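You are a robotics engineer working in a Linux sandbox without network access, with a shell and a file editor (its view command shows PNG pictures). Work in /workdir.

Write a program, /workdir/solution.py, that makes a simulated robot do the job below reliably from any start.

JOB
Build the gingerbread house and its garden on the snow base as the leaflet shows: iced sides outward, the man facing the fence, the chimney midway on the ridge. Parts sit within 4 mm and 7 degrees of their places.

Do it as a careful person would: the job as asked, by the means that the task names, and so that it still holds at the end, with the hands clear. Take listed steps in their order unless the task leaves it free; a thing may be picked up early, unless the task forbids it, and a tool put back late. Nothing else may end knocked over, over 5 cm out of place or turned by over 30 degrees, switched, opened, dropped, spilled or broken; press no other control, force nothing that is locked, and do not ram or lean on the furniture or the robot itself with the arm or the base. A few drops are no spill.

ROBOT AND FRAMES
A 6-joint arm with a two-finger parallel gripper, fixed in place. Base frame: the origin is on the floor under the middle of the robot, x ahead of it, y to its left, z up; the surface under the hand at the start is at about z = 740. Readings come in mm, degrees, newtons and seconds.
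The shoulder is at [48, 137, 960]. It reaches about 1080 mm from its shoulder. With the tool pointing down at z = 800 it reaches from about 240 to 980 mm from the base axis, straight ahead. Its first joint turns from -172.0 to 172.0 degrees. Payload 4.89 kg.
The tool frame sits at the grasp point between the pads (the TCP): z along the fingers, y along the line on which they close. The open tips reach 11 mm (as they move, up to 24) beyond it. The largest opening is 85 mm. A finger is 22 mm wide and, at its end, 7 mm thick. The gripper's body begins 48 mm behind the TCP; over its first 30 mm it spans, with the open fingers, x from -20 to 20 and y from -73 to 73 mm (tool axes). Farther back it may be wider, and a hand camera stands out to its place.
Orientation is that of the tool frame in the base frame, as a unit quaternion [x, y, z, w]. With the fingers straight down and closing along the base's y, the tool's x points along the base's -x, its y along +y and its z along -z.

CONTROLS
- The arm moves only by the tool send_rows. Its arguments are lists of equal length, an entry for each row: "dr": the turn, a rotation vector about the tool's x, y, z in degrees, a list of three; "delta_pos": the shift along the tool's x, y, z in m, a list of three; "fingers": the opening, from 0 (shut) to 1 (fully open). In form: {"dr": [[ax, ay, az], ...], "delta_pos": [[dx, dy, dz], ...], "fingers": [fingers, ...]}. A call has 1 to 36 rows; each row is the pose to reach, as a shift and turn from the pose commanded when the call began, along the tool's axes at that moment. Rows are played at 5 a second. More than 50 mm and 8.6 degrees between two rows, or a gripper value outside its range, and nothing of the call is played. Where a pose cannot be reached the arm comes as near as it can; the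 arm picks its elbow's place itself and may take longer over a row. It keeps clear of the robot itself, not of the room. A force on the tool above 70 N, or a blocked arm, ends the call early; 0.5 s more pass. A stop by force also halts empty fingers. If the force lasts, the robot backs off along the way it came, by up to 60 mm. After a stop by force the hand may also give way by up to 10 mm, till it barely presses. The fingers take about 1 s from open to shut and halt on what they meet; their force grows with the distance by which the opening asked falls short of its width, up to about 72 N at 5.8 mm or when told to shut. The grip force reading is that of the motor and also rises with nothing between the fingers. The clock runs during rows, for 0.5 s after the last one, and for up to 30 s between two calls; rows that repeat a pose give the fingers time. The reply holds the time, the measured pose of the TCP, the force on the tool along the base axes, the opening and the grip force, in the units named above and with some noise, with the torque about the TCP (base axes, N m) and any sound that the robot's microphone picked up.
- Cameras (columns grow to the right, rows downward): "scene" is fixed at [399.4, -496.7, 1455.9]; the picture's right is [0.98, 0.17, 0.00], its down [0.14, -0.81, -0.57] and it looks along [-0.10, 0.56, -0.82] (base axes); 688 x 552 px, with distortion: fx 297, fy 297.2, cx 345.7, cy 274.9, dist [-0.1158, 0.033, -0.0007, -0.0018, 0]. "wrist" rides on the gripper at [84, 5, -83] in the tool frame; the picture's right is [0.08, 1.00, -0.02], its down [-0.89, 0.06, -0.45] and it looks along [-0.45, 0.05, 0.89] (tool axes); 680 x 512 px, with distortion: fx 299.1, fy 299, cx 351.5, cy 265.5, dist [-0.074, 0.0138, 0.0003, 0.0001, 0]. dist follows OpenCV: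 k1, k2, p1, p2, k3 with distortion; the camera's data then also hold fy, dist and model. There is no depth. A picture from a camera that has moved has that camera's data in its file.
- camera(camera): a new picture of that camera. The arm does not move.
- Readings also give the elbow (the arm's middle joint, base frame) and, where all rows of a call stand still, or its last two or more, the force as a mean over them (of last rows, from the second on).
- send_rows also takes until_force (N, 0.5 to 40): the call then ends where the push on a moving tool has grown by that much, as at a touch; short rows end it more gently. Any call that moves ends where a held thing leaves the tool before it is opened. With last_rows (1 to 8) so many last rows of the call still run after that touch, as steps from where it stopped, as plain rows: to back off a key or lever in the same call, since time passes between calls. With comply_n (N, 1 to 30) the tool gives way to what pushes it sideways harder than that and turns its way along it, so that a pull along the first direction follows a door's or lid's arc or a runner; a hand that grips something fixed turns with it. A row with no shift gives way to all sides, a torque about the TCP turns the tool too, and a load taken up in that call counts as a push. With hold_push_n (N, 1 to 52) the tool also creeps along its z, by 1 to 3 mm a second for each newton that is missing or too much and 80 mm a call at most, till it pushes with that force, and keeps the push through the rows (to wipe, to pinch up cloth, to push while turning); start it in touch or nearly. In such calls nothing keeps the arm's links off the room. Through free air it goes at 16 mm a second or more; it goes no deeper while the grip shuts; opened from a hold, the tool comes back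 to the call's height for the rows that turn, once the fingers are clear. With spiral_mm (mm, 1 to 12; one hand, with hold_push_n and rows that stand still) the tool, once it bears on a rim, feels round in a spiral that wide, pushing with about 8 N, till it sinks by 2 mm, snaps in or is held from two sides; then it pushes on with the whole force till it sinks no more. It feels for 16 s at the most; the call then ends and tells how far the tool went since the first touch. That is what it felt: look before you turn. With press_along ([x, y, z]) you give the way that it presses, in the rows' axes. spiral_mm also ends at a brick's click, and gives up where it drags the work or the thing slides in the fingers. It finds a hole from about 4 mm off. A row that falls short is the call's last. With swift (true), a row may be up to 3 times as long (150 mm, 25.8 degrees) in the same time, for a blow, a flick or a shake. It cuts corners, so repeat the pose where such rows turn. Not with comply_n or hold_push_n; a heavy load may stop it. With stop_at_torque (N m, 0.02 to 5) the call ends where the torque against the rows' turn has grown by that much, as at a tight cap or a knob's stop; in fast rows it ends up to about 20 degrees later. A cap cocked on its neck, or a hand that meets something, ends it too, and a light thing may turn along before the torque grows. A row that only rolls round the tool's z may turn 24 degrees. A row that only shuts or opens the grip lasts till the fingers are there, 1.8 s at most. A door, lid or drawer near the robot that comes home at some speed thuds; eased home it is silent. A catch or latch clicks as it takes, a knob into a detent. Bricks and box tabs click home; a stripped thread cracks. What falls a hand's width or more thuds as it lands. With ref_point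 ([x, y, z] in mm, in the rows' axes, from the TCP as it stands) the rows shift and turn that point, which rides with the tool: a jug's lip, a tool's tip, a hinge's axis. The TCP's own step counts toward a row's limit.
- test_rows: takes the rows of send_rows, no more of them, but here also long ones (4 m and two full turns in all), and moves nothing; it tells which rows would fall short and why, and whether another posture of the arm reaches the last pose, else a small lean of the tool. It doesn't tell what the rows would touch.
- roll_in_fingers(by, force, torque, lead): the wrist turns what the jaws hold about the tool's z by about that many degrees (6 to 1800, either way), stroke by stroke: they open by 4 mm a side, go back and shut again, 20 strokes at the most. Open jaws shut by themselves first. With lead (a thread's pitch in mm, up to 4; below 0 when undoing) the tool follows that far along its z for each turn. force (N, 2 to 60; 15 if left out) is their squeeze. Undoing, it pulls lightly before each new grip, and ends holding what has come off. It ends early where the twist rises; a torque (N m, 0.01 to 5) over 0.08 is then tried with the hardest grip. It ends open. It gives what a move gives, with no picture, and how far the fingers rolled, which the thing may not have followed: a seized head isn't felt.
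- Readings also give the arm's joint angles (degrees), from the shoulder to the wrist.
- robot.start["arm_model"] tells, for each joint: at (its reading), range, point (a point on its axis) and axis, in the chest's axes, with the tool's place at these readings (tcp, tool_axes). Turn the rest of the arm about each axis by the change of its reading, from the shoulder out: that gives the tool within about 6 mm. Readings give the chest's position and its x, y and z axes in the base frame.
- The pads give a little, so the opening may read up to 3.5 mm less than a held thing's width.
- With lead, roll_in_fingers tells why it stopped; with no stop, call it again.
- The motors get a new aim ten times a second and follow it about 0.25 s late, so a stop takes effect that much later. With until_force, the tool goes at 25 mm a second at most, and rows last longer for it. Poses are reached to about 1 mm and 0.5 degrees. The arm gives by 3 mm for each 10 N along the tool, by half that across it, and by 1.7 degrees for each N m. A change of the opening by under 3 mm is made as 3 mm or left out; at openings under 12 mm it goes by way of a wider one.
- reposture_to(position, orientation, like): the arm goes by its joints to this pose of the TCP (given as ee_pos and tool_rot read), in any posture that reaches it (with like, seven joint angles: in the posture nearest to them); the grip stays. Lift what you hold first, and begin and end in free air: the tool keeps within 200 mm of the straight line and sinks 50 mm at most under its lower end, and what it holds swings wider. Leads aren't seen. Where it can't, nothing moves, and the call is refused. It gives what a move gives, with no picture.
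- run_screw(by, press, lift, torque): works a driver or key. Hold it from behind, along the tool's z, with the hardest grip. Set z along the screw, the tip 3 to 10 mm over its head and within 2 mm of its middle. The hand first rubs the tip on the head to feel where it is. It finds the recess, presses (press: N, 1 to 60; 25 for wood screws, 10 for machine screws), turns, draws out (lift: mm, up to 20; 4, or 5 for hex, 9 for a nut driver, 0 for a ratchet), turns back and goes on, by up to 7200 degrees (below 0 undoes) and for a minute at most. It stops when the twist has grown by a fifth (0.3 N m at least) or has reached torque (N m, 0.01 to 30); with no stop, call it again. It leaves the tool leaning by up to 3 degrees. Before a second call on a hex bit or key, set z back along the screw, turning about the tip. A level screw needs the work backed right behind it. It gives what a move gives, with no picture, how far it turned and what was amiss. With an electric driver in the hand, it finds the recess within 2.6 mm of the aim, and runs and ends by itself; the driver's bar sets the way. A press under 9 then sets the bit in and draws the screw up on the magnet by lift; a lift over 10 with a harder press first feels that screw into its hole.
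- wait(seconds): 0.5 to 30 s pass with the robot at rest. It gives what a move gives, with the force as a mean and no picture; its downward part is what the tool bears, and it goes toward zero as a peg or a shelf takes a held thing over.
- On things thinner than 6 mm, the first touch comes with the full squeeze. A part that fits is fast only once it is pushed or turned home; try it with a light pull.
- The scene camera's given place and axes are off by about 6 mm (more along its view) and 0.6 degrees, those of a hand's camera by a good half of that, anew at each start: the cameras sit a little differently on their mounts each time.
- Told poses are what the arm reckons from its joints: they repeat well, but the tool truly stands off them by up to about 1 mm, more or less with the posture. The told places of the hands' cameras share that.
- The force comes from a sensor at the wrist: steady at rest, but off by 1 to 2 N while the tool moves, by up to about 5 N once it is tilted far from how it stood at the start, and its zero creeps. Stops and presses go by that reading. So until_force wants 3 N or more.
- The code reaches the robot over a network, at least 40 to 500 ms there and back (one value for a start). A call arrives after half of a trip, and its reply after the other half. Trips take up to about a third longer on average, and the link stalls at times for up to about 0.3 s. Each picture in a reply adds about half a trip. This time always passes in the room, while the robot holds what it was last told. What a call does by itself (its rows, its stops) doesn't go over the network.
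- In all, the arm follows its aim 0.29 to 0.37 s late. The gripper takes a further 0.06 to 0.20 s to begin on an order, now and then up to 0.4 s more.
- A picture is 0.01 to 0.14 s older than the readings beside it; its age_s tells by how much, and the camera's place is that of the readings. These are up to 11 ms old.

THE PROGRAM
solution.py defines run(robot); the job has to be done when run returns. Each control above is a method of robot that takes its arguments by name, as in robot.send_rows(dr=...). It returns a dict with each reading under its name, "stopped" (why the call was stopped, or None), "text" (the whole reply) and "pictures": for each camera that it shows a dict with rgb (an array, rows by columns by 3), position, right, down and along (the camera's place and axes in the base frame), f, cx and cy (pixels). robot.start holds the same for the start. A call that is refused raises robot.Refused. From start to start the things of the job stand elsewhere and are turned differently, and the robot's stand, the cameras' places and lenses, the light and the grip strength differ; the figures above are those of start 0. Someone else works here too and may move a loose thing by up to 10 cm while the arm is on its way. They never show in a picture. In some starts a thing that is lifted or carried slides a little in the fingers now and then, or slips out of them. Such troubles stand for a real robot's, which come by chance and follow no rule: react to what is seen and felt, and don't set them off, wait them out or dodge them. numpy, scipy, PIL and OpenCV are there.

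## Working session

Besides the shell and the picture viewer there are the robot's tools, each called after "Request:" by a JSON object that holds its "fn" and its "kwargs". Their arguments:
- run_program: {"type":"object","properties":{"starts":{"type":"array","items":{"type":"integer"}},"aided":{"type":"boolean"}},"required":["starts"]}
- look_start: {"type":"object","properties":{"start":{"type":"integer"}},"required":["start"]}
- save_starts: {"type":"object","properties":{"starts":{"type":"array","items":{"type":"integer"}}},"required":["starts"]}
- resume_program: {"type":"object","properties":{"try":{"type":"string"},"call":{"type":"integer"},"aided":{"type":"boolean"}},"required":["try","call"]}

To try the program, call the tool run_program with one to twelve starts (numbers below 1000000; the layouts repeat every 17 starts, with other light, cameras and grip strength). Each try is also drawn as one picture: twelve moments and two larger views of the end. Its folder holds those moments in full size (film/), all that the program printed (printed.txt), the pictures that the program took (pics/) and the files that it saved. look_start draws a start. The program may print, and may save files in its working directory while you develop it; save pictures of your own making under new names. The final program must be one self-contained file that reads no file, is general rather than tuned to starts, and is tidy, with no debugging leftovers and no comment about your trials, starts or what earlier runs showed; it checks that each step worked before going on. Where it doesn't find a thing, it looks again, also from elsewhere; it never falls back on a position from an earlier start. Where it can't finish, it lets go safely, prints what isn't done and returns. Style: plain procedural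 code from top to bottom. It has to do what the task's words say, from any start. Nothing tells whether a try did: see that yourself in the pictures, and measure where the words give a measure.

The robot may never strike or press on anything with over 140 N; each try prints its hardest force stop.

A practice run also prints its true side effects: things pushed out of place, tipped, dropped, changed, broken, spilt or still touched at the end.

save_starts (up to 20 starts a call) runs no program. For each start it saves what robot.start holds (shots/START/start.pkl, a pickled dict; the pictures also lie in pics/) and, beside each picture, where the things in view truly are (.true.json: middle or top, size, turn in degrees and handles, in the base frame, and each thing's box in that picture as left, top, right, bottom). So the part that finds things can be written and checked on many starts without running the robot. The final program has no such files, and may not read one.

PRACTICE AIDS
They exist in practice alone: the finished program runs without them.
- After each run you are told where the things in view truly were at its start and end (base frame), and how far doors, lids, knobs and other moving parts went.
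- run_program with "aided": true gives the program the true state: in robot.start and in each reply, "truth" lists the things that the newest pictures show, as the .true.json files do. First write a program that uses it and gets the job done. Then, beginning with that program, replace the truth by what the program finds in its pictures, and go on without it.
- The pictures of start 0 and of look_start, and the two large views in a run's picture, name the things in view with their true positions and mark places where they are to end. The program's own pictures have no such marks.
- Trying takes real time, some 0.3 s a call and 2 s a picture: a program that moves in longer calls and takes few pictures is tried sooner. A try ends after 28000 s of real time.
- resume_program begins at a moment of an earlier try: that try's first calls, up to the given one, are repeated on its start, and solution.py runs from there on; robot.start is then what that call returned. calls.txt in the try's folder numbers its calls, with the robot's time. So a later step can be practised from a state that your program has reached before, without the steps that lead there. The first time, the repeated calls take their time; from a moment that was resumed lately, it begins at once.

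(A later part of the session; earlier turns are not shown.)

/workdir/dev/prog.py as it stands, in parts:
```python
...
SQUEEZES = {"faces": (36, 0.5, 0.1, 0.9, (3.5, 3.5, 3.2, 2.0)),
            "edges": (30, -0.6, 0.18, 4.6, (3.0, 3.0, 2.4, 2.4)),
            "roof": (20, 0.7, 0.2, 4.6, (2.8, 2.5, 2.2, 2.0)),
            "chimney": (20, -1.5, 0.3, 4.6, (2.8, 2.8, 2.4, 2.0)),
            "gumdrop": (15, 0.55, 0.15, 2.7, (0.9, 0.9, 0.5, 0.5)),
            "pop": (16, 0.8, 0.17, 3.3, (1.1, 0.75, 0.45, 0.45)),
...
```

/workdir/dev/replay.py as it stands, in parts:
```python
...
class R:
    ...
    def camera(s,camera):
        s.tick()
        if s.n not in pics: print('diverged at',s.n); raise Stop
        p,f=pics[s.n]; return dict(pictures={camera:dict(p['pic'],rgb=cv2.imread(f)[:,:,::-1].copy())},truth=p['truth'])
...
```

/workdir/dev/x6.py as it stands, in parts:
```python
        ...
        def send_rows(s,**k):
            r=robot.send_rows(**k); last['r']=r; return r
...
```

```bash
cd /workdir && grep -n "^def \|^class " solution.py | awk -F'[ (]' '{printf "%s%s ", $1, $2}' | sed 's/:def/:/g' ; echo; grep -n "def close_on" -B75 -A75 solution.py
```

```text
31:classTrouble 37:shift 43:turn 50:inv 54:apply 58:norm 62:unit 66:rotvec 70:gap 75:sind 79:cosd 83:atand 97:arm_coords 109:arm_pose 117:forearm_end 125:reachable 132:within_reach 142:bearing 148:take_reading 155:line 164:track_aim 179:follow 204:box 208:arc 213:mirrored 218:solid 231:prism 266:lathe 287:piece_distance 303:distance_to 309:hidden_by 328:tip_reach 334:hand_shape 353:hand_points 364:edge_points 387:on_slope 392:kit_shapes 447:new_thing 456:middle_of 460:without 464:as_picture 477:camera_of 481:project 494:sample 503:in_frame 508:in_sight 520:visible_edges 543:edge_normals 553:nearest_edges 569:fit_edges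 600:nudged 605:moved 610:carry 616:refine 631:edge_maps 647:search 667:disc_of_shifts 675:rays 682:on_level 687:white_plates 703:calibrate 722:depth_points 743:hand_mask 767:measure_white 776:likeness 789:colour_fit 809:cells_of 815:level 819:height_map 830:holders 834:floor_height 843:colour_map 858:peaks 866:sheet_side 884:find_leaflets 939:is_round 943:on_table 947:resting_poses 961:likely_poses 969:group_at 976:best_pictures 982:best_fit 997:fit_at 1014:candidates 1033:update_clutter 1050:arm_points 1063:clearance 1078:surroundings 1082:load_points 1088:sweep 1098:room_at 1102:lead_out 1113:travel 1137:glide 1141:set_fingers 1150:hand_at 1154:take_picture 1161:view_of 1171:roomy_pose 1180:pictures_from 1192:second_view 1210:clouds_from 1223:map_the_table 1229:look_at 1243:best_plate 1248:find_base 1272:find 1288:find_all 1307:strokes 1327:contrast 1346:face_the_icing 1355:face_upward 1362:door_evidence 1375:in_opening 1380:view_from 1394:view_faces 1400:study_rack 1436:edge_grips 1448:face_grips 1476:righting_grips 1484:grips_for 1503:way_out 1508:twins 1517:stances 1527:pose_cost 1545:best_stance 1555:plan_move 1573:blemish 1585:table_places 1607:parking_places 1622:ways_into_the_open 1639:plan_drag 1659:leaflet_steps 1683:check_place 1691:with_contents 1698:rack_of 1702:relocate 1711:settle 1722:refit 1743:give_up_on 1749:strange_faces 1783:fit_on 1792:has_room 1798:places_astray 1815:plane_of 1820:close_look 1827:next_spot 1836:seek 1862:backed_off 1871:roomiest_opening 1889:close_on 1910:reach_for 1920:pick 1955:still_held 1964:check_grip 1991:engagement 1996:last_slide 2001:over 2006:height_over 2010:steady_force 2015:touch_down 2023:feel_slide 2038:corner_first 2061:slot_in 2078:slide_on 2089:set_on 2093:ease_past 2106:ease_in 2122:let_go 2130:set_in 2153:set_down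 2168:fit_in_place 2184:cage_for 2201:set_upright 2224:inspect 2244:leads_on 2252:park 2267:drag 2282:clear_the_way 2295:spare_parts 2309:do_step 2343:free_the_hand 2357:persist 2372:survey 2383:final_look 2391:build 2401:withdraw 2412:run 
1814-
1815-def plane_of(part):
1816-    """A frame at a part's middle whose xy plane is that of its main slab."""
1817-    return part.pose @ shift(*part.middle) @ part.shape[0].frame
1818-
1819-
1820-def close_look(part):
1821-    """Pictures of a part from near by, of a flat one also from before and behind."""
1822-    if part.kind in FLAT:
1823-        return view_faces(part.pose, middle_of(part), 220, -0.5) + look_at(middle_of(part))
1824-    return look_at(middle_of(part), 200 + part.radius, 4)
1825-
1826-
1827-def next_spot(part):
1828-    """The spot within reach that is nearest to a lost part's last place, and well away from those searched."""
1829-    spots = disc_of_shifts(600, 30) + (*middle_of(part)[:2], W.table + 20)
1830-    costs = norm(spots - middle_of(part)) + 2 * np.maximum(0, abs(norm((spots - SHOULDER)[:, :2]) - 650) - 250)
1831-    for searched in part.searched:
1832-        costs += 3 * np.maximum(0, 270 - norm(spots - searched)) + np.maximum(0, 400 - spots[:, 0])
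1833-    return spots[costs.argmin()]
1834-
1835-
1836-def seek(part):
1837-    """Look for a part that has gone astray, first round its last place and then all over the table."""
1838-    spot = next_spot(part)
1839-    part.searched.append(spot)
1840-    leans = ((0, 0, 0), (-15, -20, 60), (25, -15, 150), (25, 20, -100), (-20, 10, -20))
1841-    clouds = clouds_from([view_of(spot, 320, *lean) for lean in leans], 55)
1842-    radius, yaws = (0.4 * part.radius, range(0, 360, 5)) if part.kind in FLAT else (4, [0])
1843-    best, most = None, CLEARLY_SEEN
1844-    for score, (found,) in places_astray(part, clouds)[:3]:
1845-        if score > max(BARELY_SEEN, most - 0.2) and most < 0.52:
1846-            W.things.append(found)
1847-            score, move = best_fit([found], close_look(found), radius, yaws, ANYHOW, plane_of(found))
1848-            if score > most:
1849-                best, most = moved([found], move), score
1850-            W.things.pop()
1851-    if best:
1852-        W.things += best
1853-        settle(*best)
1854-        return
1855-    W.mirages.append(part)
1856-    if not find_all([part.kind], [cloud[0] for cloud in clouds]):
1857-        raise Trouble(f"the {part.kind} is lost")
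1858-
1859-
1860-# ---------------------------------------------------------------- taking a part
1861-
1862-def backed_off(tool, part, opening):
1863-    """The pose behind a grip at which the fingers are clear of the part."""
1864-    for back in range(30, 111, 10):
1865-        pose = tool @ shift(z=-back)
1866-        if clearance(pose, opening, [part]) > 14:
1867-            break
1868-    return pose
1869-
1870-
1871-def roomiest_opening(tool, width):
1872-    """The opening that keeps the fingers farthest both from the part and from its neighbours."""
1873-    openings = np.minimum(width + np.array([SLACK, 12, 18]), OPEN)
1874-    return max(openings, key=lambda opening: clearance(tool, opening, W.things) + opening / 100)
1875-
1876-
1877-# For each kind of grip: the number of tries; by how much to close under the part's width at the first
1878-# try, how much more at each further one and at most; the forces that will do at the tries 1, 3, 7 and 14.
1879-SQUEEZES = {"faces": (36, 0.5, 0.1, 0.9, (3.5, 3.5, 3.2, 2.0)),
1880-            "edges": (30, -0.6, 0.18, 4.6, (3.0, 3.0, 2.4, 2.4)),
1881-            "roof": (20, 0.7, 0.2, 4.6, (2.8, 2.5, 2.2, 2.0)),
1882-            "chimney": (20, -1.5, 0.3, 4.6, (2.8, 2.8, 2.4, 2.0)),
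1883-            "gumdrop": (15, 0.55, 0.15, 2.7, (0.9, 0.9, 0.5, 0.5)),
1884-            "pop": (16, 0.8, 0.17, 3.3, (1.1, 0.75, 0.45, 0.45)),
1885-            "touch": (12, 0.6, 0.15, 2.4, (0.4, 0.4, 0.4, 0.4))}
1886-NARROWEST = 5.32
1887-
1888-
1889:def close_on(kind, width):
1890-    """Close the fingers, by tries and only as hard as needed. True if they hold the part.
1891-
1892-    The jaws miss the opening asked by up to a millimetre, and two too many crush a biscuit.
1893-    On the thinnest parts they miss alike each time, unless they make idle strokes in between.
1894-    """
1895-    tries, first, more, most, forces = SQUEEZES.get(kind.split()[-1], SQUEEZES["faces" if width < 10 else "edges"])
1896-    grasp, play = W.aim, W.opening - 12 if width < 10 else 1.5
1897-    for count in range(tries):
1898-        for opening in (13, 8.3) * min(count, 8) if width < 6.4 else ():
1899-            set_fingers(opening)
1900-        short = min(first + count * more, most)
1901-        W.opening = min(OPEN, max(12, width + 3, width - short + 3.5) + count * 0.618 % 1 * play)
1902-        follow([grasp @ shift(z=-1)] * 2)
1903-        W.opening = max(width - short, NARROWEST)
1904-        follow([grasp] * 4)
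1905-        if W.squeeze >= np.interp(count, (0, 2, 6, 13), forces):
1906-            return width - 6 < W.width < width + 4
1907-    return False
1908-
1909-
1910-def reach_for(part, grasp, width):
1911-    """Bring the open fingers round a part; beside a lying biscuit they feel for the ground. True if they got there."""
1912-    if not (part.kind in FLAT and width > 10 and abs(part.pose[2, 1]) > 0.99):
1913-        return glide(grasp, until_force=6)
1914-    if not glide(shift(z=2) @ grasp, until_force=6):
1915-        return False
1916-    glide(shift(z=-4) @ grasp, 0.5, until_force=3)
1917-    return glide(shift(z=1 + tip_reach(width) - tip_reach(W.width)) @ W.aim)
1918-
1919-
1920-def pick(plan):
1921-    """Look at a part from two sides, grip it as planned and lift it."""
1922-    part, rack = plan.part, rack_of(plan.part)
1923-    stance = min(twins(part.kind, part.pose), key=lambda twin: gap(twin, plan.start)[1])
1924-    opening = roomiest_opening(plan.start @ plan.grip, plan.width)
1925-    ready = backed_off(plan.start @ plan.grip, part, opening)
1926-    pictures = pictures_from([second_view(ready, part)], opening)
1927-    set_fingers(opening)
1928-    travel(ready)
1929-    pictures.append(take_picture())
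1930-    if rack and not check_place(with_contents(rack), pictures, 12):
1931-        if relocate(rack):
1932-            raise Trouble(f"the {rack.kind} has been moved")
1933-        set_fingers(opening)
1934-        travel(ready)
1935-    if not refit(part, pictures):
1936-        give_up_on(part)
1937-        raise Trouble(f"the {part.kind} is not where it was")
1938-    grasps = [twin @ inv(stance) @ plan.start @ plan.grip for twin in twins(part.kind, part.pose)]
1939-    grasp = min(grasps, key=lambda pose: gap(pose, ready)[1])
1940-    if max(gap(grasp, plan.start @ plan.grip)) > 8:
1941-        raise Trouble(f"the {part.kind} lies otherwise than it seemed")
1942-    ready, W.origin = backed_off(grasp, part, opening), part.pose
1943-    if glide(ready @ shift(z=8)) and reach_for(part, grasp, plan.width) and close_on(part.kind, plan.width):
1944-        W.held, W.grip, W.held_width = part, plan.grip @ inv(grasp) @ W.tool, plan.width
1945-        way = way_out(part.kind, part.pose)
1946-        if glide(shift(*18 * way) @ grasp, until_force=15) and glide(shift(*32 * way) @ grasp):
1947-            return
1948-        raise Trouble(f"the {part.kind} did not come up")
1949-    set_fingers(opening)
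1950-    glide(ready)
1951-    give_up_on(part)
1952-    raise Trouble(f"the fingers did not get hold of the {part.kind}")
1953-
1954-
1955-def still_held():
1956-    """Whether the fingers feel the part. A light hold takes several readings; a sweet may be seen instead."""
1957-    if W.squeeze > 0.4 or np.mean([W.robot.wait(seconds=0.5)["finger_force"] for _ in range(6)]) > 0.17:
1958-        return True
1959-    ball = new_thing(W.held.kind, W.tool @ inv(W.grip), W.held.shape[:1])
1960-    spread = (1.5, 0.5, 1.5, 0.1, 0.1, 0.1)
1961-    return is_round(ball.kind) and refine([ball], [take_picture()], spread, (), W.tool, 8)[1] > 0.55
1962-
1963-
1964-def check_grip(picture):
```

```bash
cd /workdir && python3 - <<'EOF'
for s in range(286,296):
    L=[l.split() for l in open(f'runs/045_start{s}/calls.txt') if l[0].isdigit()]
    runs=[];n=0;pic=0
    for l in L:
        if l[3]=='camera':
            if n>=22: runs.append((int(l[0])-n,n))
            n=0
        else: n+=1
    print(s,runs)
EOF
```

```text
286 [(234, 23), (276, 23), (334, 25), (360, 28), (495, 23), (537, 23), (581, 23), (622, 23), (660, 23), (702, 28), (741, 23), (791, 23)]
287 [(74, 49), (149, 31), (206, 43), (276, 35), (355, 23), (399, 23), (459, 95), (555, 28), (595, 47), (699, 77), (810, 23), (848, 23), (888, 23), (931, 23), (977, 29), (1014, 78), (1128, 78), (1242, 59), (1326, 29), (1389, 29)]
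288 [(250, 23), (292, 23), (391, 25), (442, 25), (486, 35), (550, 23), (588, 23), (630, 23), (673, 23), (715, 23), (787, 27), (841, 31)]
289 [(234, 23), (276, 23), (465, 23), (503, 23), (547, 23), (590, 23), (628, 23)]
290 [(107, 23), (250, 23), (293, 23), (324, 23), (361, 25), (412, 61), (499, 61), (616, 133), (750, 135), (886, 23), (924, 23), (962, 23), (1005, 23), (1065, 23), (1131, 29), (1188, 31)]
291 [(223, 23), (265, 23), (366, 28), (474, 23), (513, 23), (559, 23), (600, 23), (668, 23), (733, 23), (782, 23)]
292 [(223, 23), (266, 23), (324, 61), (412, 61), (499, 61), (579, 61), (669, 29), (719, 23), (757, 23), (796, 23), (836, 29), (922, 25), (974, 25)]
293 [(237, 23), (281, 23), (474, 35), (524, 23), (562, 23), (605, 23), (680, 23), (748, 25)]
294 [(222, 23), (263, 23), (426, 25), (484, 23), (522, 23), (561, 23), (605, 23), (659, 23), (725, 25), (791, 29)]
295 [(314, 23), (356, 23), (568, 23), (606, 23), (650, 23), (695, 23), (775, 23), (845, 23), (895, 29)]
```

```bash
cd /workdir && sed -n 1008,1024p runs/045_start287/calls.txt; sed -n 1086,1094p runs/045_start287/calls.txt; sed -n 148,202p solution.py; sed -n 1137,1150p solution.py; sed -n 2343,2382p solution.py
```

```text
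1008 2087.5 s camera
1009 2092.9 s send_rows
1010 2094.8 s send_rows
1011 2095.3 s camera
1012 2098.0 s send_rows
1013 2098.5 s camera
1014 2100.3 s send_rows
1015 2103.0 s send_rows
1016 2104.5 s send_rows
1017 2106.4 s send_rows
1018 2107.9 s send_rows
1019 2109.8 s send_rows
1020 2111.5 s send_rows
1021 2113.4 s send_rows
1022 2114.8 s send_rows
1023 2116.7 s send_rows
1024 2118.2 s send_rows
1086 2224.3 s send_rows
1087 2226.3 s send_rows
1088 2228.4 s send_rows
1089 2230.3 s send_rows
1090 2234.9 s send_rows
1091 2237.5 s send_rows
1092 2237.9 s camera
1093 2240.5 s send_rows
1094 2240.9 s camera
def take_reading(reply):
    W.tool = shift(*reply["ee_pos"])
    W.tool[:3, :3] = Rotation.from_quat(reply["tool_rot"]).as_matrix()
    W.width, W.squeeze = reply["grip_width"], reply["finger_force"]
    W.force = np.array(reply.get("mean force", reply["wrist_force"]))


def line(start, end, step=40.0, angle_step=7.0):
    """Poses along the straight way between two poses, without the first."""
    distance, angle = gap(start, end)
    count = max(1, int(np.ceil(max(distance / step, angle / angle_step))))
    move, spin = end[:3, 3] - start[:3, 3], rotvec(inv(start) @ end)
    return [shift(*move * part) @ start @ turn(*spin * part)
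            for part in np.arange(1, count + 1) / count]


def track_aim(aim):
    """Keep W.aim, the pose that the robot was last told, in line with the readings since its last stop.

    A single reading stands up to a millimetre off that pose; many of them tell it better.
    """
    if not W.track or gap(aim, W.track[-1][0])[0] > 3:
        W.track = W.track[-11:] + [(aim, W.tool)]
    star = 110 * np.r_[np.eye(3), -np.eye(3)]
    aimed, read = (np.concatenate([apply(pose, star) for pose in poses]) for poses in zip(*W.track))
    fix = shift(*read.mean(axis=0))
    fix[:3, :3] = Rotation.align_vectors(read - read.mean(axis=0), aimed - aimed.mean(axis=0))[0].as_matrix()
    fix = fix @ shift(*-aimed.mean(axis=0))
    W.aim, W.track = fix @ aim, [(fix @ pose, reading) for pose, reading in W.track]


def follow(poses, **options):
    """Play poses as rows. False if a force or the arm's limits ended the move early."""
    for first in range(0, len(poses), 36):
        some = poses[first:first + 36]
        rows = [inv(W.aim) @ pose for pose in some]
        reply = W.robot.send_rows(dr=[rotvec(row).tolist() for row in rows],
                                  delta_pos=[(row[:3, 3] / 1000).tolist() for row in rows],
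                                  fingers=[float(W.opening) / OPEN] * len(rows), **options)
        take_reading(reply)
        distance, angle = gap(W.tool, some[-1])
        fell_short = (distance > 2 or angle > 0.8) and norm(W.force) < 6
        if reply["stopped"] or "hold_push_n" in options or fell_short:
            W.track = []
        track_aim(some[-1])
        if reply["stopped"] or distance > 8 or angle > 1.5:
            return False
    return True


# ---------------------------------------------------------------- solids

UPRIGHT = turn(x=90)
SIDEWAYS = turn(z=90) @ turn(x=90)

def glide(target, step=15.0, **options):
    return follow(line(W.aim, target, step), **options)


def set_fingers(opening):
    opening = float(np.clip(opening, 0, OPEN))
    if abs(opening - W.opening) > 0.5:
        W.opening = opening
        follow([W.aim] * 3)


# ---------------------------------------------------------------- looking

def hand_at(pose):
def free_the_hand():
    """After a trouble, put down what is still held, or note that it has slipped out."""
    part = W.held
    if part and still_held():
        for holder, places in parking_places(part):
            pose, _ = best_stance(part.kind, stances(part.kind, places), W.grip, W.held_width, surroundings())
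            if pose is not None:
                return set_down(holder, pose)
        raise Trouble(f"there is no place to leave the {part.kind}")
    if part:
        part.pose, W.held = W.tool @ inv(W.grip), None
        give_up_on(part)


def persist(work, *details):
    """Work at something till it is done, through troubles. False if it does not come off."""
    for _ in range(10):
        try:
            free_the_hand()
            while W.astray:
                seek(W.astray[0])
                del W.astray[0]
            if work(*details):
                return True
        except (Trouble, ValueError, W.robot.Refused) as trouble:
            print(f"Trying again, as {trouble}.")
    return False


def survey():
    """Find the base, the racks and the loose parts, and see which way round the icing lies."""
    find_all(["wall rack", "figure rack", "roof", "roof", "chimney", "pop", "pop",
              "red gumdrop", "yellow gumdrop", "purple gumdrop"], find_base())
    W.spots = [thing.pose[:2, 3] for thing in W.things if thing.kind != "leaflet"]
    W.origin, W.steps = W.base.pose, leaflet_steps()
    for rack in without(holders(), [W.base]):
        study_rack(rack)
    return len(holders()) == 3
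```

```bash
cd /workdir && cat dev/build.sh; ls dev | tr '\n' ' '; cat dev/ladder.py; sed -n 1,60p dev/grips2.py
```

```text
#!/bin/bash
# dev build keeps '# DEV' lines and appends dev/hooks.py; "final" strips them
cd /workdir && cat dev/p[0-9]*.py dev/hooks.py > dev/prog.py
if [ "$1" = final ]; then cat dev/p[0-9]*.py | grep -v '# DEV$' > solution.py; else cat dev/prog.py "$@" > solution.py; fi
ba.py build.sh c11.py crop.py data.py drops.py ed.py endviews.py grips.py grips2.py hooks.py judge.py ladder.py lint.py m1.py m2.py m3.py mont.py odd.py p1_motion.py p2_shapes.py p3_vision.py p4_finding.py p5_things.py p6_travel.py p7_icing.py p8_plan.py p9_job.py prog.py replay.py show.py stats.py story.py t1.py t10.py t11.py t12.py t13.py t14.py t15.py t16.py t17.py t18.py t19.py t2.py t20.py t21.py t22.py t23.py t24.py t25.py t26.py t27.py t28.py t29.py t3.py t30.py t31.py t32.py t33.py t34.py t35.py t36.py t37.py t38.py t39.py t4.py t40.py t41.py t42.py t43.py t44.py t45.py t46.py t47.py t48.py t49.py t5.py t50.py t51.py t52.py t6.py t60.py t7.py t8.py t9.py x1.py x10.py x11.py x12.py x13.py x14.py x15.py x16.py x17.py x18.py x19.py x2.py x20.py x3.py x4.py x5.py x6.py x7.py x8.py x9.py xbuild.py xlib.py # ladder.py RUN kindword: closing tries (short:dent/force)
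import glob,sys,re
for d in sorted(glob.glob(f'/workdir/runs/{sys.argv[1]}*/log.txt')):
    out=[];k=None;cur=[]
    for l in open(d):
        w=l.split()
        if len(w)<5: continue
        if w[3]=='==':
            k=sys.argv[2] in l; cur=[]; width=float(w[-1]) if w[4]!='PARK' else float(re.search(r'(\S+) \[',l)[1])
        elif k and w[3]=='closing': cur.append('%.1f/%.1f'%(width-float(w[5]),float(w[6])))
        elif k and 'left the tool' in l and 'row 4' in l: cur.append('!')
        elif k and w[3] in('gripped','blocked'): out.append(' '.join(cur if len(cur)<7 else cur[:4]+['..%d..'%len(cur)]+cur[-2:]))
    print(d.split('/')[-2][9:],' | '.join(out[:int(sys.argv[3]) if len(sys.argv)>3 else 3]).replace('0.','.'))
import sys,glob,collections
for d in sorted(sum([glob.glob(f'/workdir/runs/{p}*/log.txt') for p in sys.argv[1:]],[])):
    tr=[]; out=[]; ws=[]
    for l in open(d):
        w=l.split()
        if len(w)<5: continue
        if w[3]=='==': tr=[]; kind=w[4+(w[4]=='PARK')][0]
        if w[3]=='closing': tr.append(w[4:7])
        if w[3]=='gripped' and float(w[4])<10: out.append('%s%d:%.0f'%(kind,len(tr),float(w[6]))); ws.append(w[4])
    print(d.split('/')[-2][-3:],max(ws or [0]),' '.join(out))
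```

```bash
cd /workdir && cat > solution.py <<'EOF'
import numpy as np
def rows(robot, dz, opening, n):
    return robot.send_rows(dr=[[0,0,0]]*n, delta_pos=[[0,0,dz/1000]]*n, fingers=[opening/85.0]*n)
def run(robot):
    print({k: robot.start[k] for k in ('t','ee_pos','grip_width','finger_force','wrist_force') if k in robot.start})
    width=7.41
    play=robot.start['grip_width']-12
    out=[]
    for count in range(36):
        short=min(0.5+count*0.1,0.9)
        o=max(12,width+3,width-short+3.5)+count*0.618%1*play
        a=rows(robot,-1,o,2)
        b=rows(robot,1,max(width-short,5.32),4)
        out.append('%.1f>%.2f/%.1f'%(a['grip_width'],b['grip_width'],b['finger_force']))
    print(' '.join(out))
    robot.camera(camera='wrist')
    out=[]
    for count in range(24):
        short=0.95+count//4*0.1
        o=12+count*0.618%1*play
        a=rows(robot,-1,o,2)
        b=rows(robot,1,max(width-short,5.32),4)
        out.append('%.2f:%.2f/%.1f'%(short,b['grip_width'],b['finger_force']))
    print(' '.join(out))
EOF
grep -n "^OPEN\|^SLACK" tmp/final1.py
```

```text
93:OPEN = 85.0
1423:SLACK = 8.0
```

Request:
{"fn": "resume_program", "kwargs": {"try": "045_start287", "call": 1015}}

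```text
start 287: the program ran to its end; ended at 2309 s after 121 calls; force stops 0; side effects: house man is still touched; picture: runs/046_start287/film.png
truly, at the start (base frame, mm): snow base middle [729.0, 337.0, 754.0], turned -74.0 degrees; window gable middle [790.0, 606.0, 811.0], turned 93.0 degrees; door gable middle [830.0, 608.0, 811.0], turned 93.0 degrees; side wall middle [749.0, 604.0, 786.0], turned 93.0 degrees; roof panel middle [611.0, 593.0, 756.0], turned -99.0 degrees; lower tree half middle [868.0, 119.0, 787.0], turned -84.0 degrees; upper tree half middle [875.0, 24.0, 786.0], turned -86.0 degrees; biscuit fence middle [788.0, 113.0, 772.0], turned 94.0 degrees; cake pop middle [716.0, -79.0, 753.0], turned 67.0 degrees; side wall middle [709.0, 601.0, 786.0], turned 93.0 degrees; roof panel middle [504.0, 72.0, 756.0], turned 28.0 degrees; lower tree half middle [828.0, 116.0, 787.0], turned 94.0 degrees; upper tree half middle [835.0, 21.0, 786.0], turned -86.0 degrees; biscuit fence middle [748.0, 110.0, 772.0], turned 94.0 degrees; cake pop middle [659.0, -21.0, 753.0], turned 101.0 degrees; gingerbread man middle [795.0, 18.0, 788.0], turned 94.0 degrees
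truly, at the end (base frame, mm): snow base middle [729.0, 337.0, 754.0], turned -74.0 degrees; door gable middle [722.0, 335.0, 814.0], turned -74.0 degrees; side wall middle [792.0, 298.0, 788.0], turned 16.0 degrees; roof panel middle [767.0, 392.0, 856.0], turned -164.0 degrees; lower tree half middle [809.0, 241.0, 789.0], turned -74.0 degrees; biscuit fence middle [788.0, 113.0, 772.0], turned 94.0 degrees; cake pop middle [666.0, 370.0, 786.0], turned 87.0 degrees; roof panel middle [788.0, 309.0, 856.0], turned 16.0 degrees; upper tree half middle [809.0, 241.0, 807.0], turned 16.0 degrees; biscuit fence middle [748.0, 110.0, 772.0], turned 94.0 degrees; cake pop middle [646.0, 424.0, 786.0], turned 9.0 degrees; gingerbread man middle [795.0, 18.0, 788.0], turned 94.0 degrees; red gumdrop middle [690.0, 326.0, 764.0], turned 109.0 degrees; purple gumdrop middle [628.0, 308.0, 764.0], turned -180.0 degrees; figure rack middle [811.0, 67.0, 753.0], turned -86.0 degrees; setting nut middle [777.0, -161.0, 755.0], turned -36.0 degrees
{'t': 2103.0, 'ee_pos': [795.1, 17.5, 812.5], 'grip_width': 26.1, 'finger_force': 0.1, 'wrist_force': [0.4, 1.1, -0.5]}
12.0>7.50/0.1 20.7>7.50/0.1 15.6>7.50/0.2 24.3>7.20/1.1 18.3>7.20/1.6 13.2>7.20/0.9 22.5>7.20/1.6 16.5>7.20/1.1 25.2>7.20/0.7 20.4>7.20/1.5 14.4>7.20/1.1 23.1>7.20/1.2 18.3>7.20/0.7 12.3>7.20/1.5 21.3>7.20/1.1 16.5>7.20/1.7 24.3>7.20/1.4 19.2>7.20/1.6 14.4>7.20/1.8 22.5>7.20/1.7 17.1>7.20/1.5 26.4>7.20/1.5 20.4>7.20/1.7 15.3>7.20/1.9 24.3>7.20/1.6 18.3>7.20/1.5 13.2>7.20/1.5 21.3>7.20/1.4 16.5>7.20/2.2 25.2>7.20/1.5 19.2>7.20/2.1 14.4>7.20/1.8 23.1>7.20/1.3 17.1>7.20/1.9 12.3>7.20/1.6 21.3>7.20/2.0
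0.95:7.20/1.7 0.95:7.20/1.3 0.95:7.20/1.6 0.95:7.20/2.1 1.05:7.20/1.8 1.05:7.20/1.6 1.05:7.20/1.5 1.05:7.20/1.4 1.15:6.90/20.1 1.15:6.90/19.9 1.15:6.90/19.9 1.15:6.90/20.3 1.25:6.90/20.0 1.25:6.90/20.1 1.25:6.90/20.2 1.25:6.90/19.9 1.35:6.90/19.9 1.35:6.90/20.1 1.35:6.90/19.8 1.35:6.90/19.9 1.45:7.20/5.2 1.45:6.90/20.6 1.45:7.20/4.8 1.45:6.90/20.7
```

```bash
cd /workdir && cp solution.py dev/x21.py && cp tmp/final1.py solution.py
```

```text
(no output)
```

```bash
cd /workdir && cat > solution.py <<'EOF'
import numpy as np
def rows(robot, dz, opening, n):
    return robot.send_rows(dr=[[0,0,0]]*n, delta_pos=[[0,0,dz/1000]]*n, fingers=[opening/85.0]*n)
def run(robot):
    width=7.41
    play=robot.start['grip_width']-12
    for rep in range(6):
        out=[]
        for count in range(20):
            for opening in (width+7.4, width+2.7)*min(max(count-5,0), 8):
                rows(robot,0,opening,3)
            short=min(0.5+count*0.1,0.9)
            o=max(12,width+3,width-short+3.5)+count*0.618%1*play
            a=rows(robot,-1,o,2)
            b=rows(robot,1,max(width-short,5.32),4)
            out.append('%.1f/%.1f'%(b['grip_width'],b['finger_force']))
            if b['finger_force']>=np.interp(count,(0,2,6,13),(3.5,3.5,3.2,2.0)) and rep<5: break
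        print(' '.join(out))
        rows(robot,0,26,3)
EOF
```

```text
(no output)
```

Request:
{"fn": "resume_program", "kwargs": {"try": "045_start287", "call": 1015}}

```text
start 287: the program ran to its end; ended at 4038 s after 1038 calls; force stops 0; side effects: the hand isn't clear of house man; picture: runs/047_start287/film.png
truly, at the start (base frame, mm): snow base middle [729.0, 337.0, 754.0], turned -74.0 degrees; window gable middle [790.0, 606.0, 811.0], turned 93.0 degrees; door gable middle [830.0, 608.0, 811.0], turned 93.0 degrees; side wall middle [749.0, 604.0, 786.0], turned 93.0 degrees; roof panel middle [611.0, 593.0, 756.0], turned -99.0 degrees; lower tree half middle [868.0, 119.0, 787.0], turned -84.0 degrees; upper tree half middle [875.0, 24.0, 786.0], turned -86.0 degrees; biscuit fence middle [788.0, 113.0, 772.0], turned 94.0 degrees; cake pop middle [716.0, -79.0, 753.0], turned 67.0 degrees; side wall middle [709.0, 601.0, 786.0], turned 93.0 degrees; roof panel middle [504.0, 72.0, 756.0], turned 28.0 degrees; lower tree half middle [828.0, 116.0, 787.0], turned 94.0 degrees; upper tree half middle [835.0, 21.0, 786.0], turned -86.0 degrees; biscuit fence middle [748.0, 110.0, 772.0], turned 94.0 degrees; cake pop middle [659.0, -21.0, 753.0], turned 101.0 degrees; gingerbread man middle [795.0, 18.0, 788.0], turned 94.0 degrees
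truly, at the end (base frame, mm): snow base middle [729.0, 337.0, 754.0], turned -74.0 degrees; door gable middle [722.0, 335.0, 814.0], turned -74.0 degrees; side wall middle [792.0, 298.0, 788.0], turned 16.0 degrees; roof panel middle [767.0, 392.0, 856.0], turned -164.0 degrees; lower tree half middle [809.0, 241.0, 789.0], turned -74.0 degrees; biscuit fence middle [788.0, 113.0, 772.0], turned 94.0 degrees; cake pop middle [666.0, 370.0, 786.0], turned 87.0 degrees; roof panel middle [788.0, 309.0, 856.0], turned 16.0 degrees; upper tree half middle [809.0, 241.0, 807.0], turned 16.0 degrees; biscuit fence middle [748.0, 110.0, 772.0], turned 94.0 degrees; cake pop middle [646.0, 424.0, 786.0], turned 9.0 degrees; gingerbread man middle [795.0, 17.0, 788.0], turned 94.0 degrees; red gumdrop middle [690.0, 326.0, 764.0], turned 109.0 degrees; purple gumdrop middle [628.0, 308.0, 764.0], turned -180.0 degrees; figure rack middle [811.0, 67.0, 753.0], turned -86.0 degrees; setting nut middle [777.0, -161.0, 755.0], turned -36.0 degrees
7.5/0.1 7.5/0.1 7.5/0.2 7.2/1.1 7.2/1.6 7.2/0.9 7.2/1.1 7.2/1.8 7.2/1.0 7.2/1.6 7.2/1.4 7.2/1.4 7.2/0.8 7.2/1.4 7.2/1.2 7.2/1.6 7.2/1.4 7.2/1.9 7.2/1.6 7.2/1.6
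7.2/1.4 7.2/1.7 7.2/1.2 7.2/1.5 7.2/0.6 7.2/1.8 7.2/1.8 7.2/1.3 7.2/1.2 7.2/1.6 7.2/1.7 7.2/1.9 7.2/1.5 7.2/1.7 7.2/0.9 7.2/1.8 7.2/2.2
7.2/0.9 7.2/1.2 7.2/1.5 7.2/1.4 7.2/1.7 7.2/1.4 7.2/1.6 7.2/1.6 7.2/1.3 7.2/1.9 7.2/1.4 7.2/1.1 7.2/1.7 7.2/2.0
7.2/1.5 7.2/0.9 7.2/1.6 7.2/1.3 7.2/1.5 7.2/1.4 7.2/1.3 7.2/1.5 7.2/1.3 7.2/1.5 7.2/2.4 7.2/2.1 7.2/1.7 7.2/1.2 7.2/1.5 7.2/1.6 7.2/2.0
7.2/2.1 7.2/1.6 7.2/1.6 7.2/2.1 7.2/1.6 7.2/2.1 7.2/1.5 7.2/1.6 7.2/1.6 7.2/1.7 7.2/1.3 7.2/1.7 7.2/1.6 7.2/1.9 7.2/1.9 7.2/1.7 7.2/1.8 7.2/1.3 7.2/1.8 7.2/1.3
7.2/1.5 7.2/1.1 7.2/1.3 7.2/1.5 7.2/1.9 7.2/1.7 7.2/1.1 7.2/1.4 7.2/1.8 7.2/2.2 7.2/2.0 7.2/1.4 7.2/2.0 7.2/1.6 7.2/2.0 7.2/2.3 7.2/1.6 7.2/1.9 7.2/1.9 7.2/1.8
```

```bash
cd /workdir && cp solution.py dev/x22.py && cp tmp/final1.py solution.py
```

```text
(no output)
```

```bash
cd /workdir && sed -n 1964,2152p solution.py && cat dev/hooks.py | head -70
```

```text
def check_grip(picture):
    """Correct the grip by the look of the held part; a biscuit that is seen edge on tells too little."""
    if not still_held():
        raise Trouble(f"the {W.held.kind} slipped out")
    if W.held_width > 10:
        part = new_thing(W.held.kind, W.tool @ np.diag([1, min(1, W.width / W.held_width), 1, 1]) @ inv(W.grip))
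        downward = W.tool[:3, :3] @ (-W.tool[2, :3] * (1, 0, 1))
        pads, sway = W.tool @ shift(z=tip_reach(W.width) - 7), 0.3 if part.kind in ("roof", "chimney") else 3
        turns = [nudged(pads, (0, 0, 0, 0, angle, 0)) for angle in (range(-45, 46, 3) if part.kind in FLAT else [0])]
        slide = search([part], [picture], turns, np.arange(0, 16)[:, None] * downward, surroundings())[0][1]
        fits = []
        for start, trust in ((np.eye(4), 1.0), (slide, 0.9)):
            move, share = refine(moved([part], start), [picture], (0.7, 0.3, 0.7, sway, 1.5, sway),
                                 surroundings(), start @ pads, 8)
            fits.append((trust * share, move @ start))
        share, move = max(fits, key=lambda fit: fit[0])
        if share > CLEARLY_SEEN:
            carry([W.held], move)
            W.grip = inv(W.held.pose) @ W.tool


# ---------------------------------------------------------------- setting a part in

HOVER = 24.0
PROBES = ((0, 0), (2.4, 0), (-2.4, 0), (4.8, 0), (-4.8, 0), (1.2, 2.2), (1.2, -2.2), (-1.2, 2.2), (-1.2, -2.2))


def engagement(kind, holder):
    """How far a part goes from its first touch till it is home."""
    return ({"roof": 14, "upper tree": 55}.get(kind, 11.5) if holder is W.base else 10) * W.scale


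def last_slide(kind):
    """How much of its way a part may slide by itself, where the fingertips can't follow."""
    return 4.0 if "gumdrop" in kind else 7.0 if kind == "upper tree" else 0.0


def over(place, height):
    """The tool's pose that holds the part so far short of a place."""
    return shift(*height * way_out(W.held.kind, place)) @ place @ W.grip


def height_over(place):
    return (W.tool @ inv(W.grip) - place)[:3, 3] @ way_out(W.held.kind, place)


def steady_force():
    take_reading(W.robot.wait(seconds=0.5))
    return W.force


def touch_down(place, force=3.5):
    """Lower the held part toward a place till it meets something. Returns how far short it is."""
    glide(over(place, -1 if is_round(W.held.kind) else -3), 1, until_force=force)
    if not still_held():
        raise Trouble(f"the {W.held.kind} slipped out")
    return height_over(place)


def feel_slide(place, depth):
    """Stand a biscuit beside its slot, which levels it and tells how far it has slid in the fingers."""
    rim = shift(z=depth) @ place
    beside = max((rim @ shift(y=side) for side in (-6, 6)),
                 key=lambda pose: room_at(over(pose, 10)) + 20 * reachable(over(pose, 0)))
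    glide(over(beside, max(5, height_over(rim))))
    slide = touch_down(beside) + 0.3
    glide(over(beside, slide + 6))
    if slide > HOVER - 2:
        raise Trouble(f"something is in the way of the {W.held.kind}")
    W.grip = inv(place) @ over(place, slide)
    if W.held_width > 10:
        check_grip(take_picture())


def corner_first(place, depth):
    """Poses that dip a corner of a biscuit's foot into its slot, lead it to the slot's end and level the foot.

    Set straight down, a corner may catch on the rim and turn the biscuit in the fingers.
    """
    frame = turn(z=atand(place[1, 1], place[0, 1]) - 90)
    points = apply(inv(frame) @ place, W.held.shape[0].edges[:, 0])
    foot = points[points[:, 2] < points[:, 2].min() + 1.5]
    middle, length = (foot.min(axis=0) + foot.max(axis=0)) / 2, np.ptp(foot[:, 0])
    ways = []
    for side, share in product((-1, 1), (1, 0.7, 0)):
        corner, dip = frame @ shift(*middle) @ shift(side * length / 2), share * min(5.0, length / 6)
        tilt, lead = side * atand(dip, length), side * 2.2 * np.sign(share)
        end = lead * (0.6 if W.held_width > 10 else 1)
        stages = (-lead, 5, tilt), (-lead, -dip, tilt), (end, -dip, tilt), (end, -0.65 * depth, -0.2 * tilt)
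        poses = [corner @ shift(along, 0, depth + height) @ turn(y=angle) @ inv(corner) @ place @ W.grip
                 for along, height, angle in stages]
        room = min(min(clearance(pose, W.width, surroundings()), room_at(shift(z=10) @ pose))
                   - 9 * (not reachable(pose)) for pose in poses)
        ways.append((3 * min(room, 1) + share + W.dice.random() / 10, poses))
    return max(ways, key=lambda way: way[0])[1]


def slot_in(place, depth):
    """Lower a biscuit into its slot by touch, trying to either side of it if need be. True if it went in."""
    for aside in (0, 1.3, -1.3, 2.6, -2.6):
        spot = place @ shift(y=aside)
        feel_slide(place, depth)
        above, dipped, at_the_end, levelled = corner_first(spot, depth)
        glide(above)
        free = steady_force()
        if glide(dipped, 1, until_force=4.5) and (steady_force() - free)[2] < 2.6:
            glide(at_the_end, 1)
            follow(line(W.aim, levelled, 3, 0.8), until_force=7)
            if (steady_force() - free)[2] < 3 and touch_down(spot, 6) < 2:
                return True
        glide(shift(z=depth + 8 - height_over(spot)) @ W.aim)
    return False


def slide_on(place, depth):
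    """Lower an upper tree half onto the lower one, trying spots round it if need be. True if it went on."""
    for probe in sorted(PROBES[:1] + PROBES, key=norm):
        spot = place @ shift(*np.multiply(probe, 0.55))
        glide(over(spot, depth + HOVER))
        if touch_down(spot, float(np.clip(2 * W.squeeze, 5, 9))) < 21 * W.scale:
            return True
        glide(over(spot, depth + HOVER))
    return False


def set_on(place, _):
    return touch_down(place, 4) < 8


def ease_past(place, depth, limit):
    """Lower a part past the rim by millimetres, as long as it bears less than the limit. True if it passed."""
    free = None
    for height in np.arange(depth + 4, depth - 4.5, -1):
        glide(over(place, height))
        force = steady_force()
        free = force if free is None else free
        if (force - free) @ place[:3, 2] > limit:
            glide(over(place, depth + 4))
            return False
    return True


def ease_in(place, depth):
    """Set in a sweet or a roof, which a stop by force would push askew. True if it went in.

    Spots round the place are tried in turn, first across the closing line, as the grip is least sure that way.
    """
    across = turn(z=atand(W.grip[1, 1], W.grip[0, 1]) - 90)
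    limit = np.clip(1.5 * W.squeeze, 0.9, 1.5) if is_round(W.held.kind) else 2.5
    if not glide(over(place, depth + 4), 2, until_force=3.5):
        return False
    for probe in PROBES:
        spot = place @ shift(*apply(across, (*probe, 0)))
        if ease_past(spot, depth, limit):
            return touch_down(spot, 3.5) < 5 + 3 * is_round(W.held.kind)
    return False


def let_go():
    """Open the fingers and draw them back from the held part."""
    part, W.held = W.held, None
    part.pose = W.tool @ inv(W.grip)
    set_fingers(roomiest_opening(W.aim, W.held_width))
    glide(backed_off(W.aim, part, W.opening))


def set_in(holder, place):
    """Carry the held part to a place on the base or in a rack, set it in and let go of it."""
    kind, on_holder = W.held.kind, inv(holder.pose) @ place
    depth = engagement(kind, holder)
    lower = {"chimney": set_on, "upper tree": slide_on}.get(kind, slot_in if kind in FLAT else ease_in)
    for _ in range(3):
        asides = [over(holder.pose @ on_holder @ shift(x, y), depth + HOVER + 6)
                  for x, y in ((0, 0), (4, 0), (-4, 0), (0, 4), (0, -4))]
        travel(max(asides, key=lambda pose: min(4, room_at(pose))))
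        hover, picture = W.aim, take_picture()
        check_grip(picture)
        if not check_place(with_contents(holder), [picture], 4, spread=(2, 2, 0.2, 0, 0, 0.5)):
            if relocate(holder):
                continue
            travel(hover)
        place = holder.pose @ on_holder
        glide(over(place, depth + HOVER))
        if lower(place, depth):
            return let_go()
        glide(over(place, depth + HOVER))
    raise Trouble(f"the {kind} did not go into its place")




# ---- dev hooks
import pickle as _pk, time as _time, traceback as _tb
np.set_printoptions(precision=1, suppress=True, linewidth=200)
_LOG = []; _PICS = []; _STATES = []; _CALLS = []
def _fmt(a):
    if isinstance(a, (float, np.floating)): return '%.2f' % a
    if isinstance(a, (list, tuple)): return '(' + ' '.join(map(_fmt, a)) + ')'
    if isinstance(a, np.ndarray): return '[' + ' '.join('%.1f' % x for x in a.ravel()) + ']'
    return str(a)
def six(p): return np.r_[p[:3, 3], rotvec(p)]
def truth_gap(thing):
    T = [t for t in (_PICS[-1]['truth'] or [] if _PICS else []) if thing.kind.split()[-1] in t['name'] and thing.kind.split()[0] in t['name']]
    if not T: return 'T?'
    m = middle_of(thing); t = min(T, key=lambda t: norm(t['centre'] - m))
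    return 'T' + _fmt((t['centre'] - m) @ thing.pose[:3, :3]) + '/%.0f' % (t['tilt'] - np.degrees(np.arccos(min(1, thing.pose[2, 2]))))
def note(*a):
    s = 'c%d p%d t%.0f ' % (getattr(W, 'calls', 0), len(_PICS), getattr(W, 't', 0)) + ' '.join(map(_fmt, a))
    if not hasattr(W, 'calls'):
        if getattr(W, 'verbose', 0): print(s)
        return
    _LOG.append(s)
    _STATES.append(dict(text=s, pics=len(_PICS), tool=W.tool, grip=getattr(W, 'grip', None), things=[(t.kind, t.pose, t is W.held, any(t is b for b in W.built.values())) for t in W.things]))
class _Spy:
    def __init__(s, r): s.r = r; s.start = r.start; s.Refused = r.Refused; W.calls = 0
    def __getattr__(s, k):
        def f(**kw):
            W.calls += 1; r = getattr(s.r, k)(**kw); W.t = r.get('t', getattr(W, 't', 0))
            if k == 'camera':
                p = dict(r['pictures'][kw['camera']]); p.pop('rgb')
                _PICS.append(dict(pic=p, cam=kw['camera'], tool=W.tool, width=W.width, truth=r.get('truth'), call=W.calls))
            else:
                _CALLS.append((W.calls, {q: v for q, v in kw.items() if q not in ('dr', 'delta_pos', 'fingers')}, {q: v for q, v in r.items() if q not in ('pictures', 'truth', 'text')}))
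                ex = {q: r[q] for q in r if q not in s.start and q not in ('mean force', 'truth') and not q.startswith(('joints allow', 'stopped in', 'stops so'))}
                hp = ex.pop('hardest press of base, trunk or arm so far', None)
                if hp != getattr(W, 'hp', None): W.hp = hp; note('TROUBLE PRESS', hp); print('PRESS', hp, W.calls)
                if ex or (r['stopped'] and 'as was asked' not in r['stopped']): note('REPLY', (r['stopped'] or '')[:70], str(ex)[:150], np.array(r['wrist_force']))
            return r
        return f
_run = run
def run(robot):
    t0 = _time.time(); c0 = _time.process_time()
    try: _run(_Spy(robot))
    except Exception: note('CRASH', _tb.format_exc()); print(_tb.format_exc()[-600:])
    finally:
        open('log.txt', 'w').write('\n'.join(_LOG) + '\n')
        keep = {k: getattr(W, k, None) for k in ('mount', 'mount_error', 'scale', 'table', 'white', 'clutter', 'heights', 'spots')}
        _pk.dump(dict(pics=_PICS, states=_STATES, calls=_CALLS, W=keep, leaflets=[t.shape for t in W.things if t.kind == 'leaflet']), open('state.pkl', 'wb'))
        print('real %.0f cpu %.0f troubles %d' % (_time.time() - t0, _time.process_time() - c0, sum('TROUBLE' in l for l in _LOG)))
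```

```bash
cd /workdir && cat > dev/x23.py <<'EOF'
SQUEEZES["faces"] = (36, 0.4, 0.05, 0.9, (0.9, 0.9, 0.9, 0.9))
EOF
dev/build.sh dev/x23.py && tail -3 solution.py
```

```text
        _pk.dump(dict(pics=_PICS, states=_STATES, calls=_CALLS, W=keep, leaflets=[t.shape for t in W.things if t.kind == 'leaflet']), open('state.pkl', 'wb'))
        print('real %.0f cpu %.0f troubles %d' % (_time.time() - t0, _time.process_time() - c0, sum('TROUBLE' in l for l in _LOG)))
SQUEEZES["faces"] = (36, 0.4, 0.05, 0.9, (0.9, 0.9, 0.9, 0.9))
```

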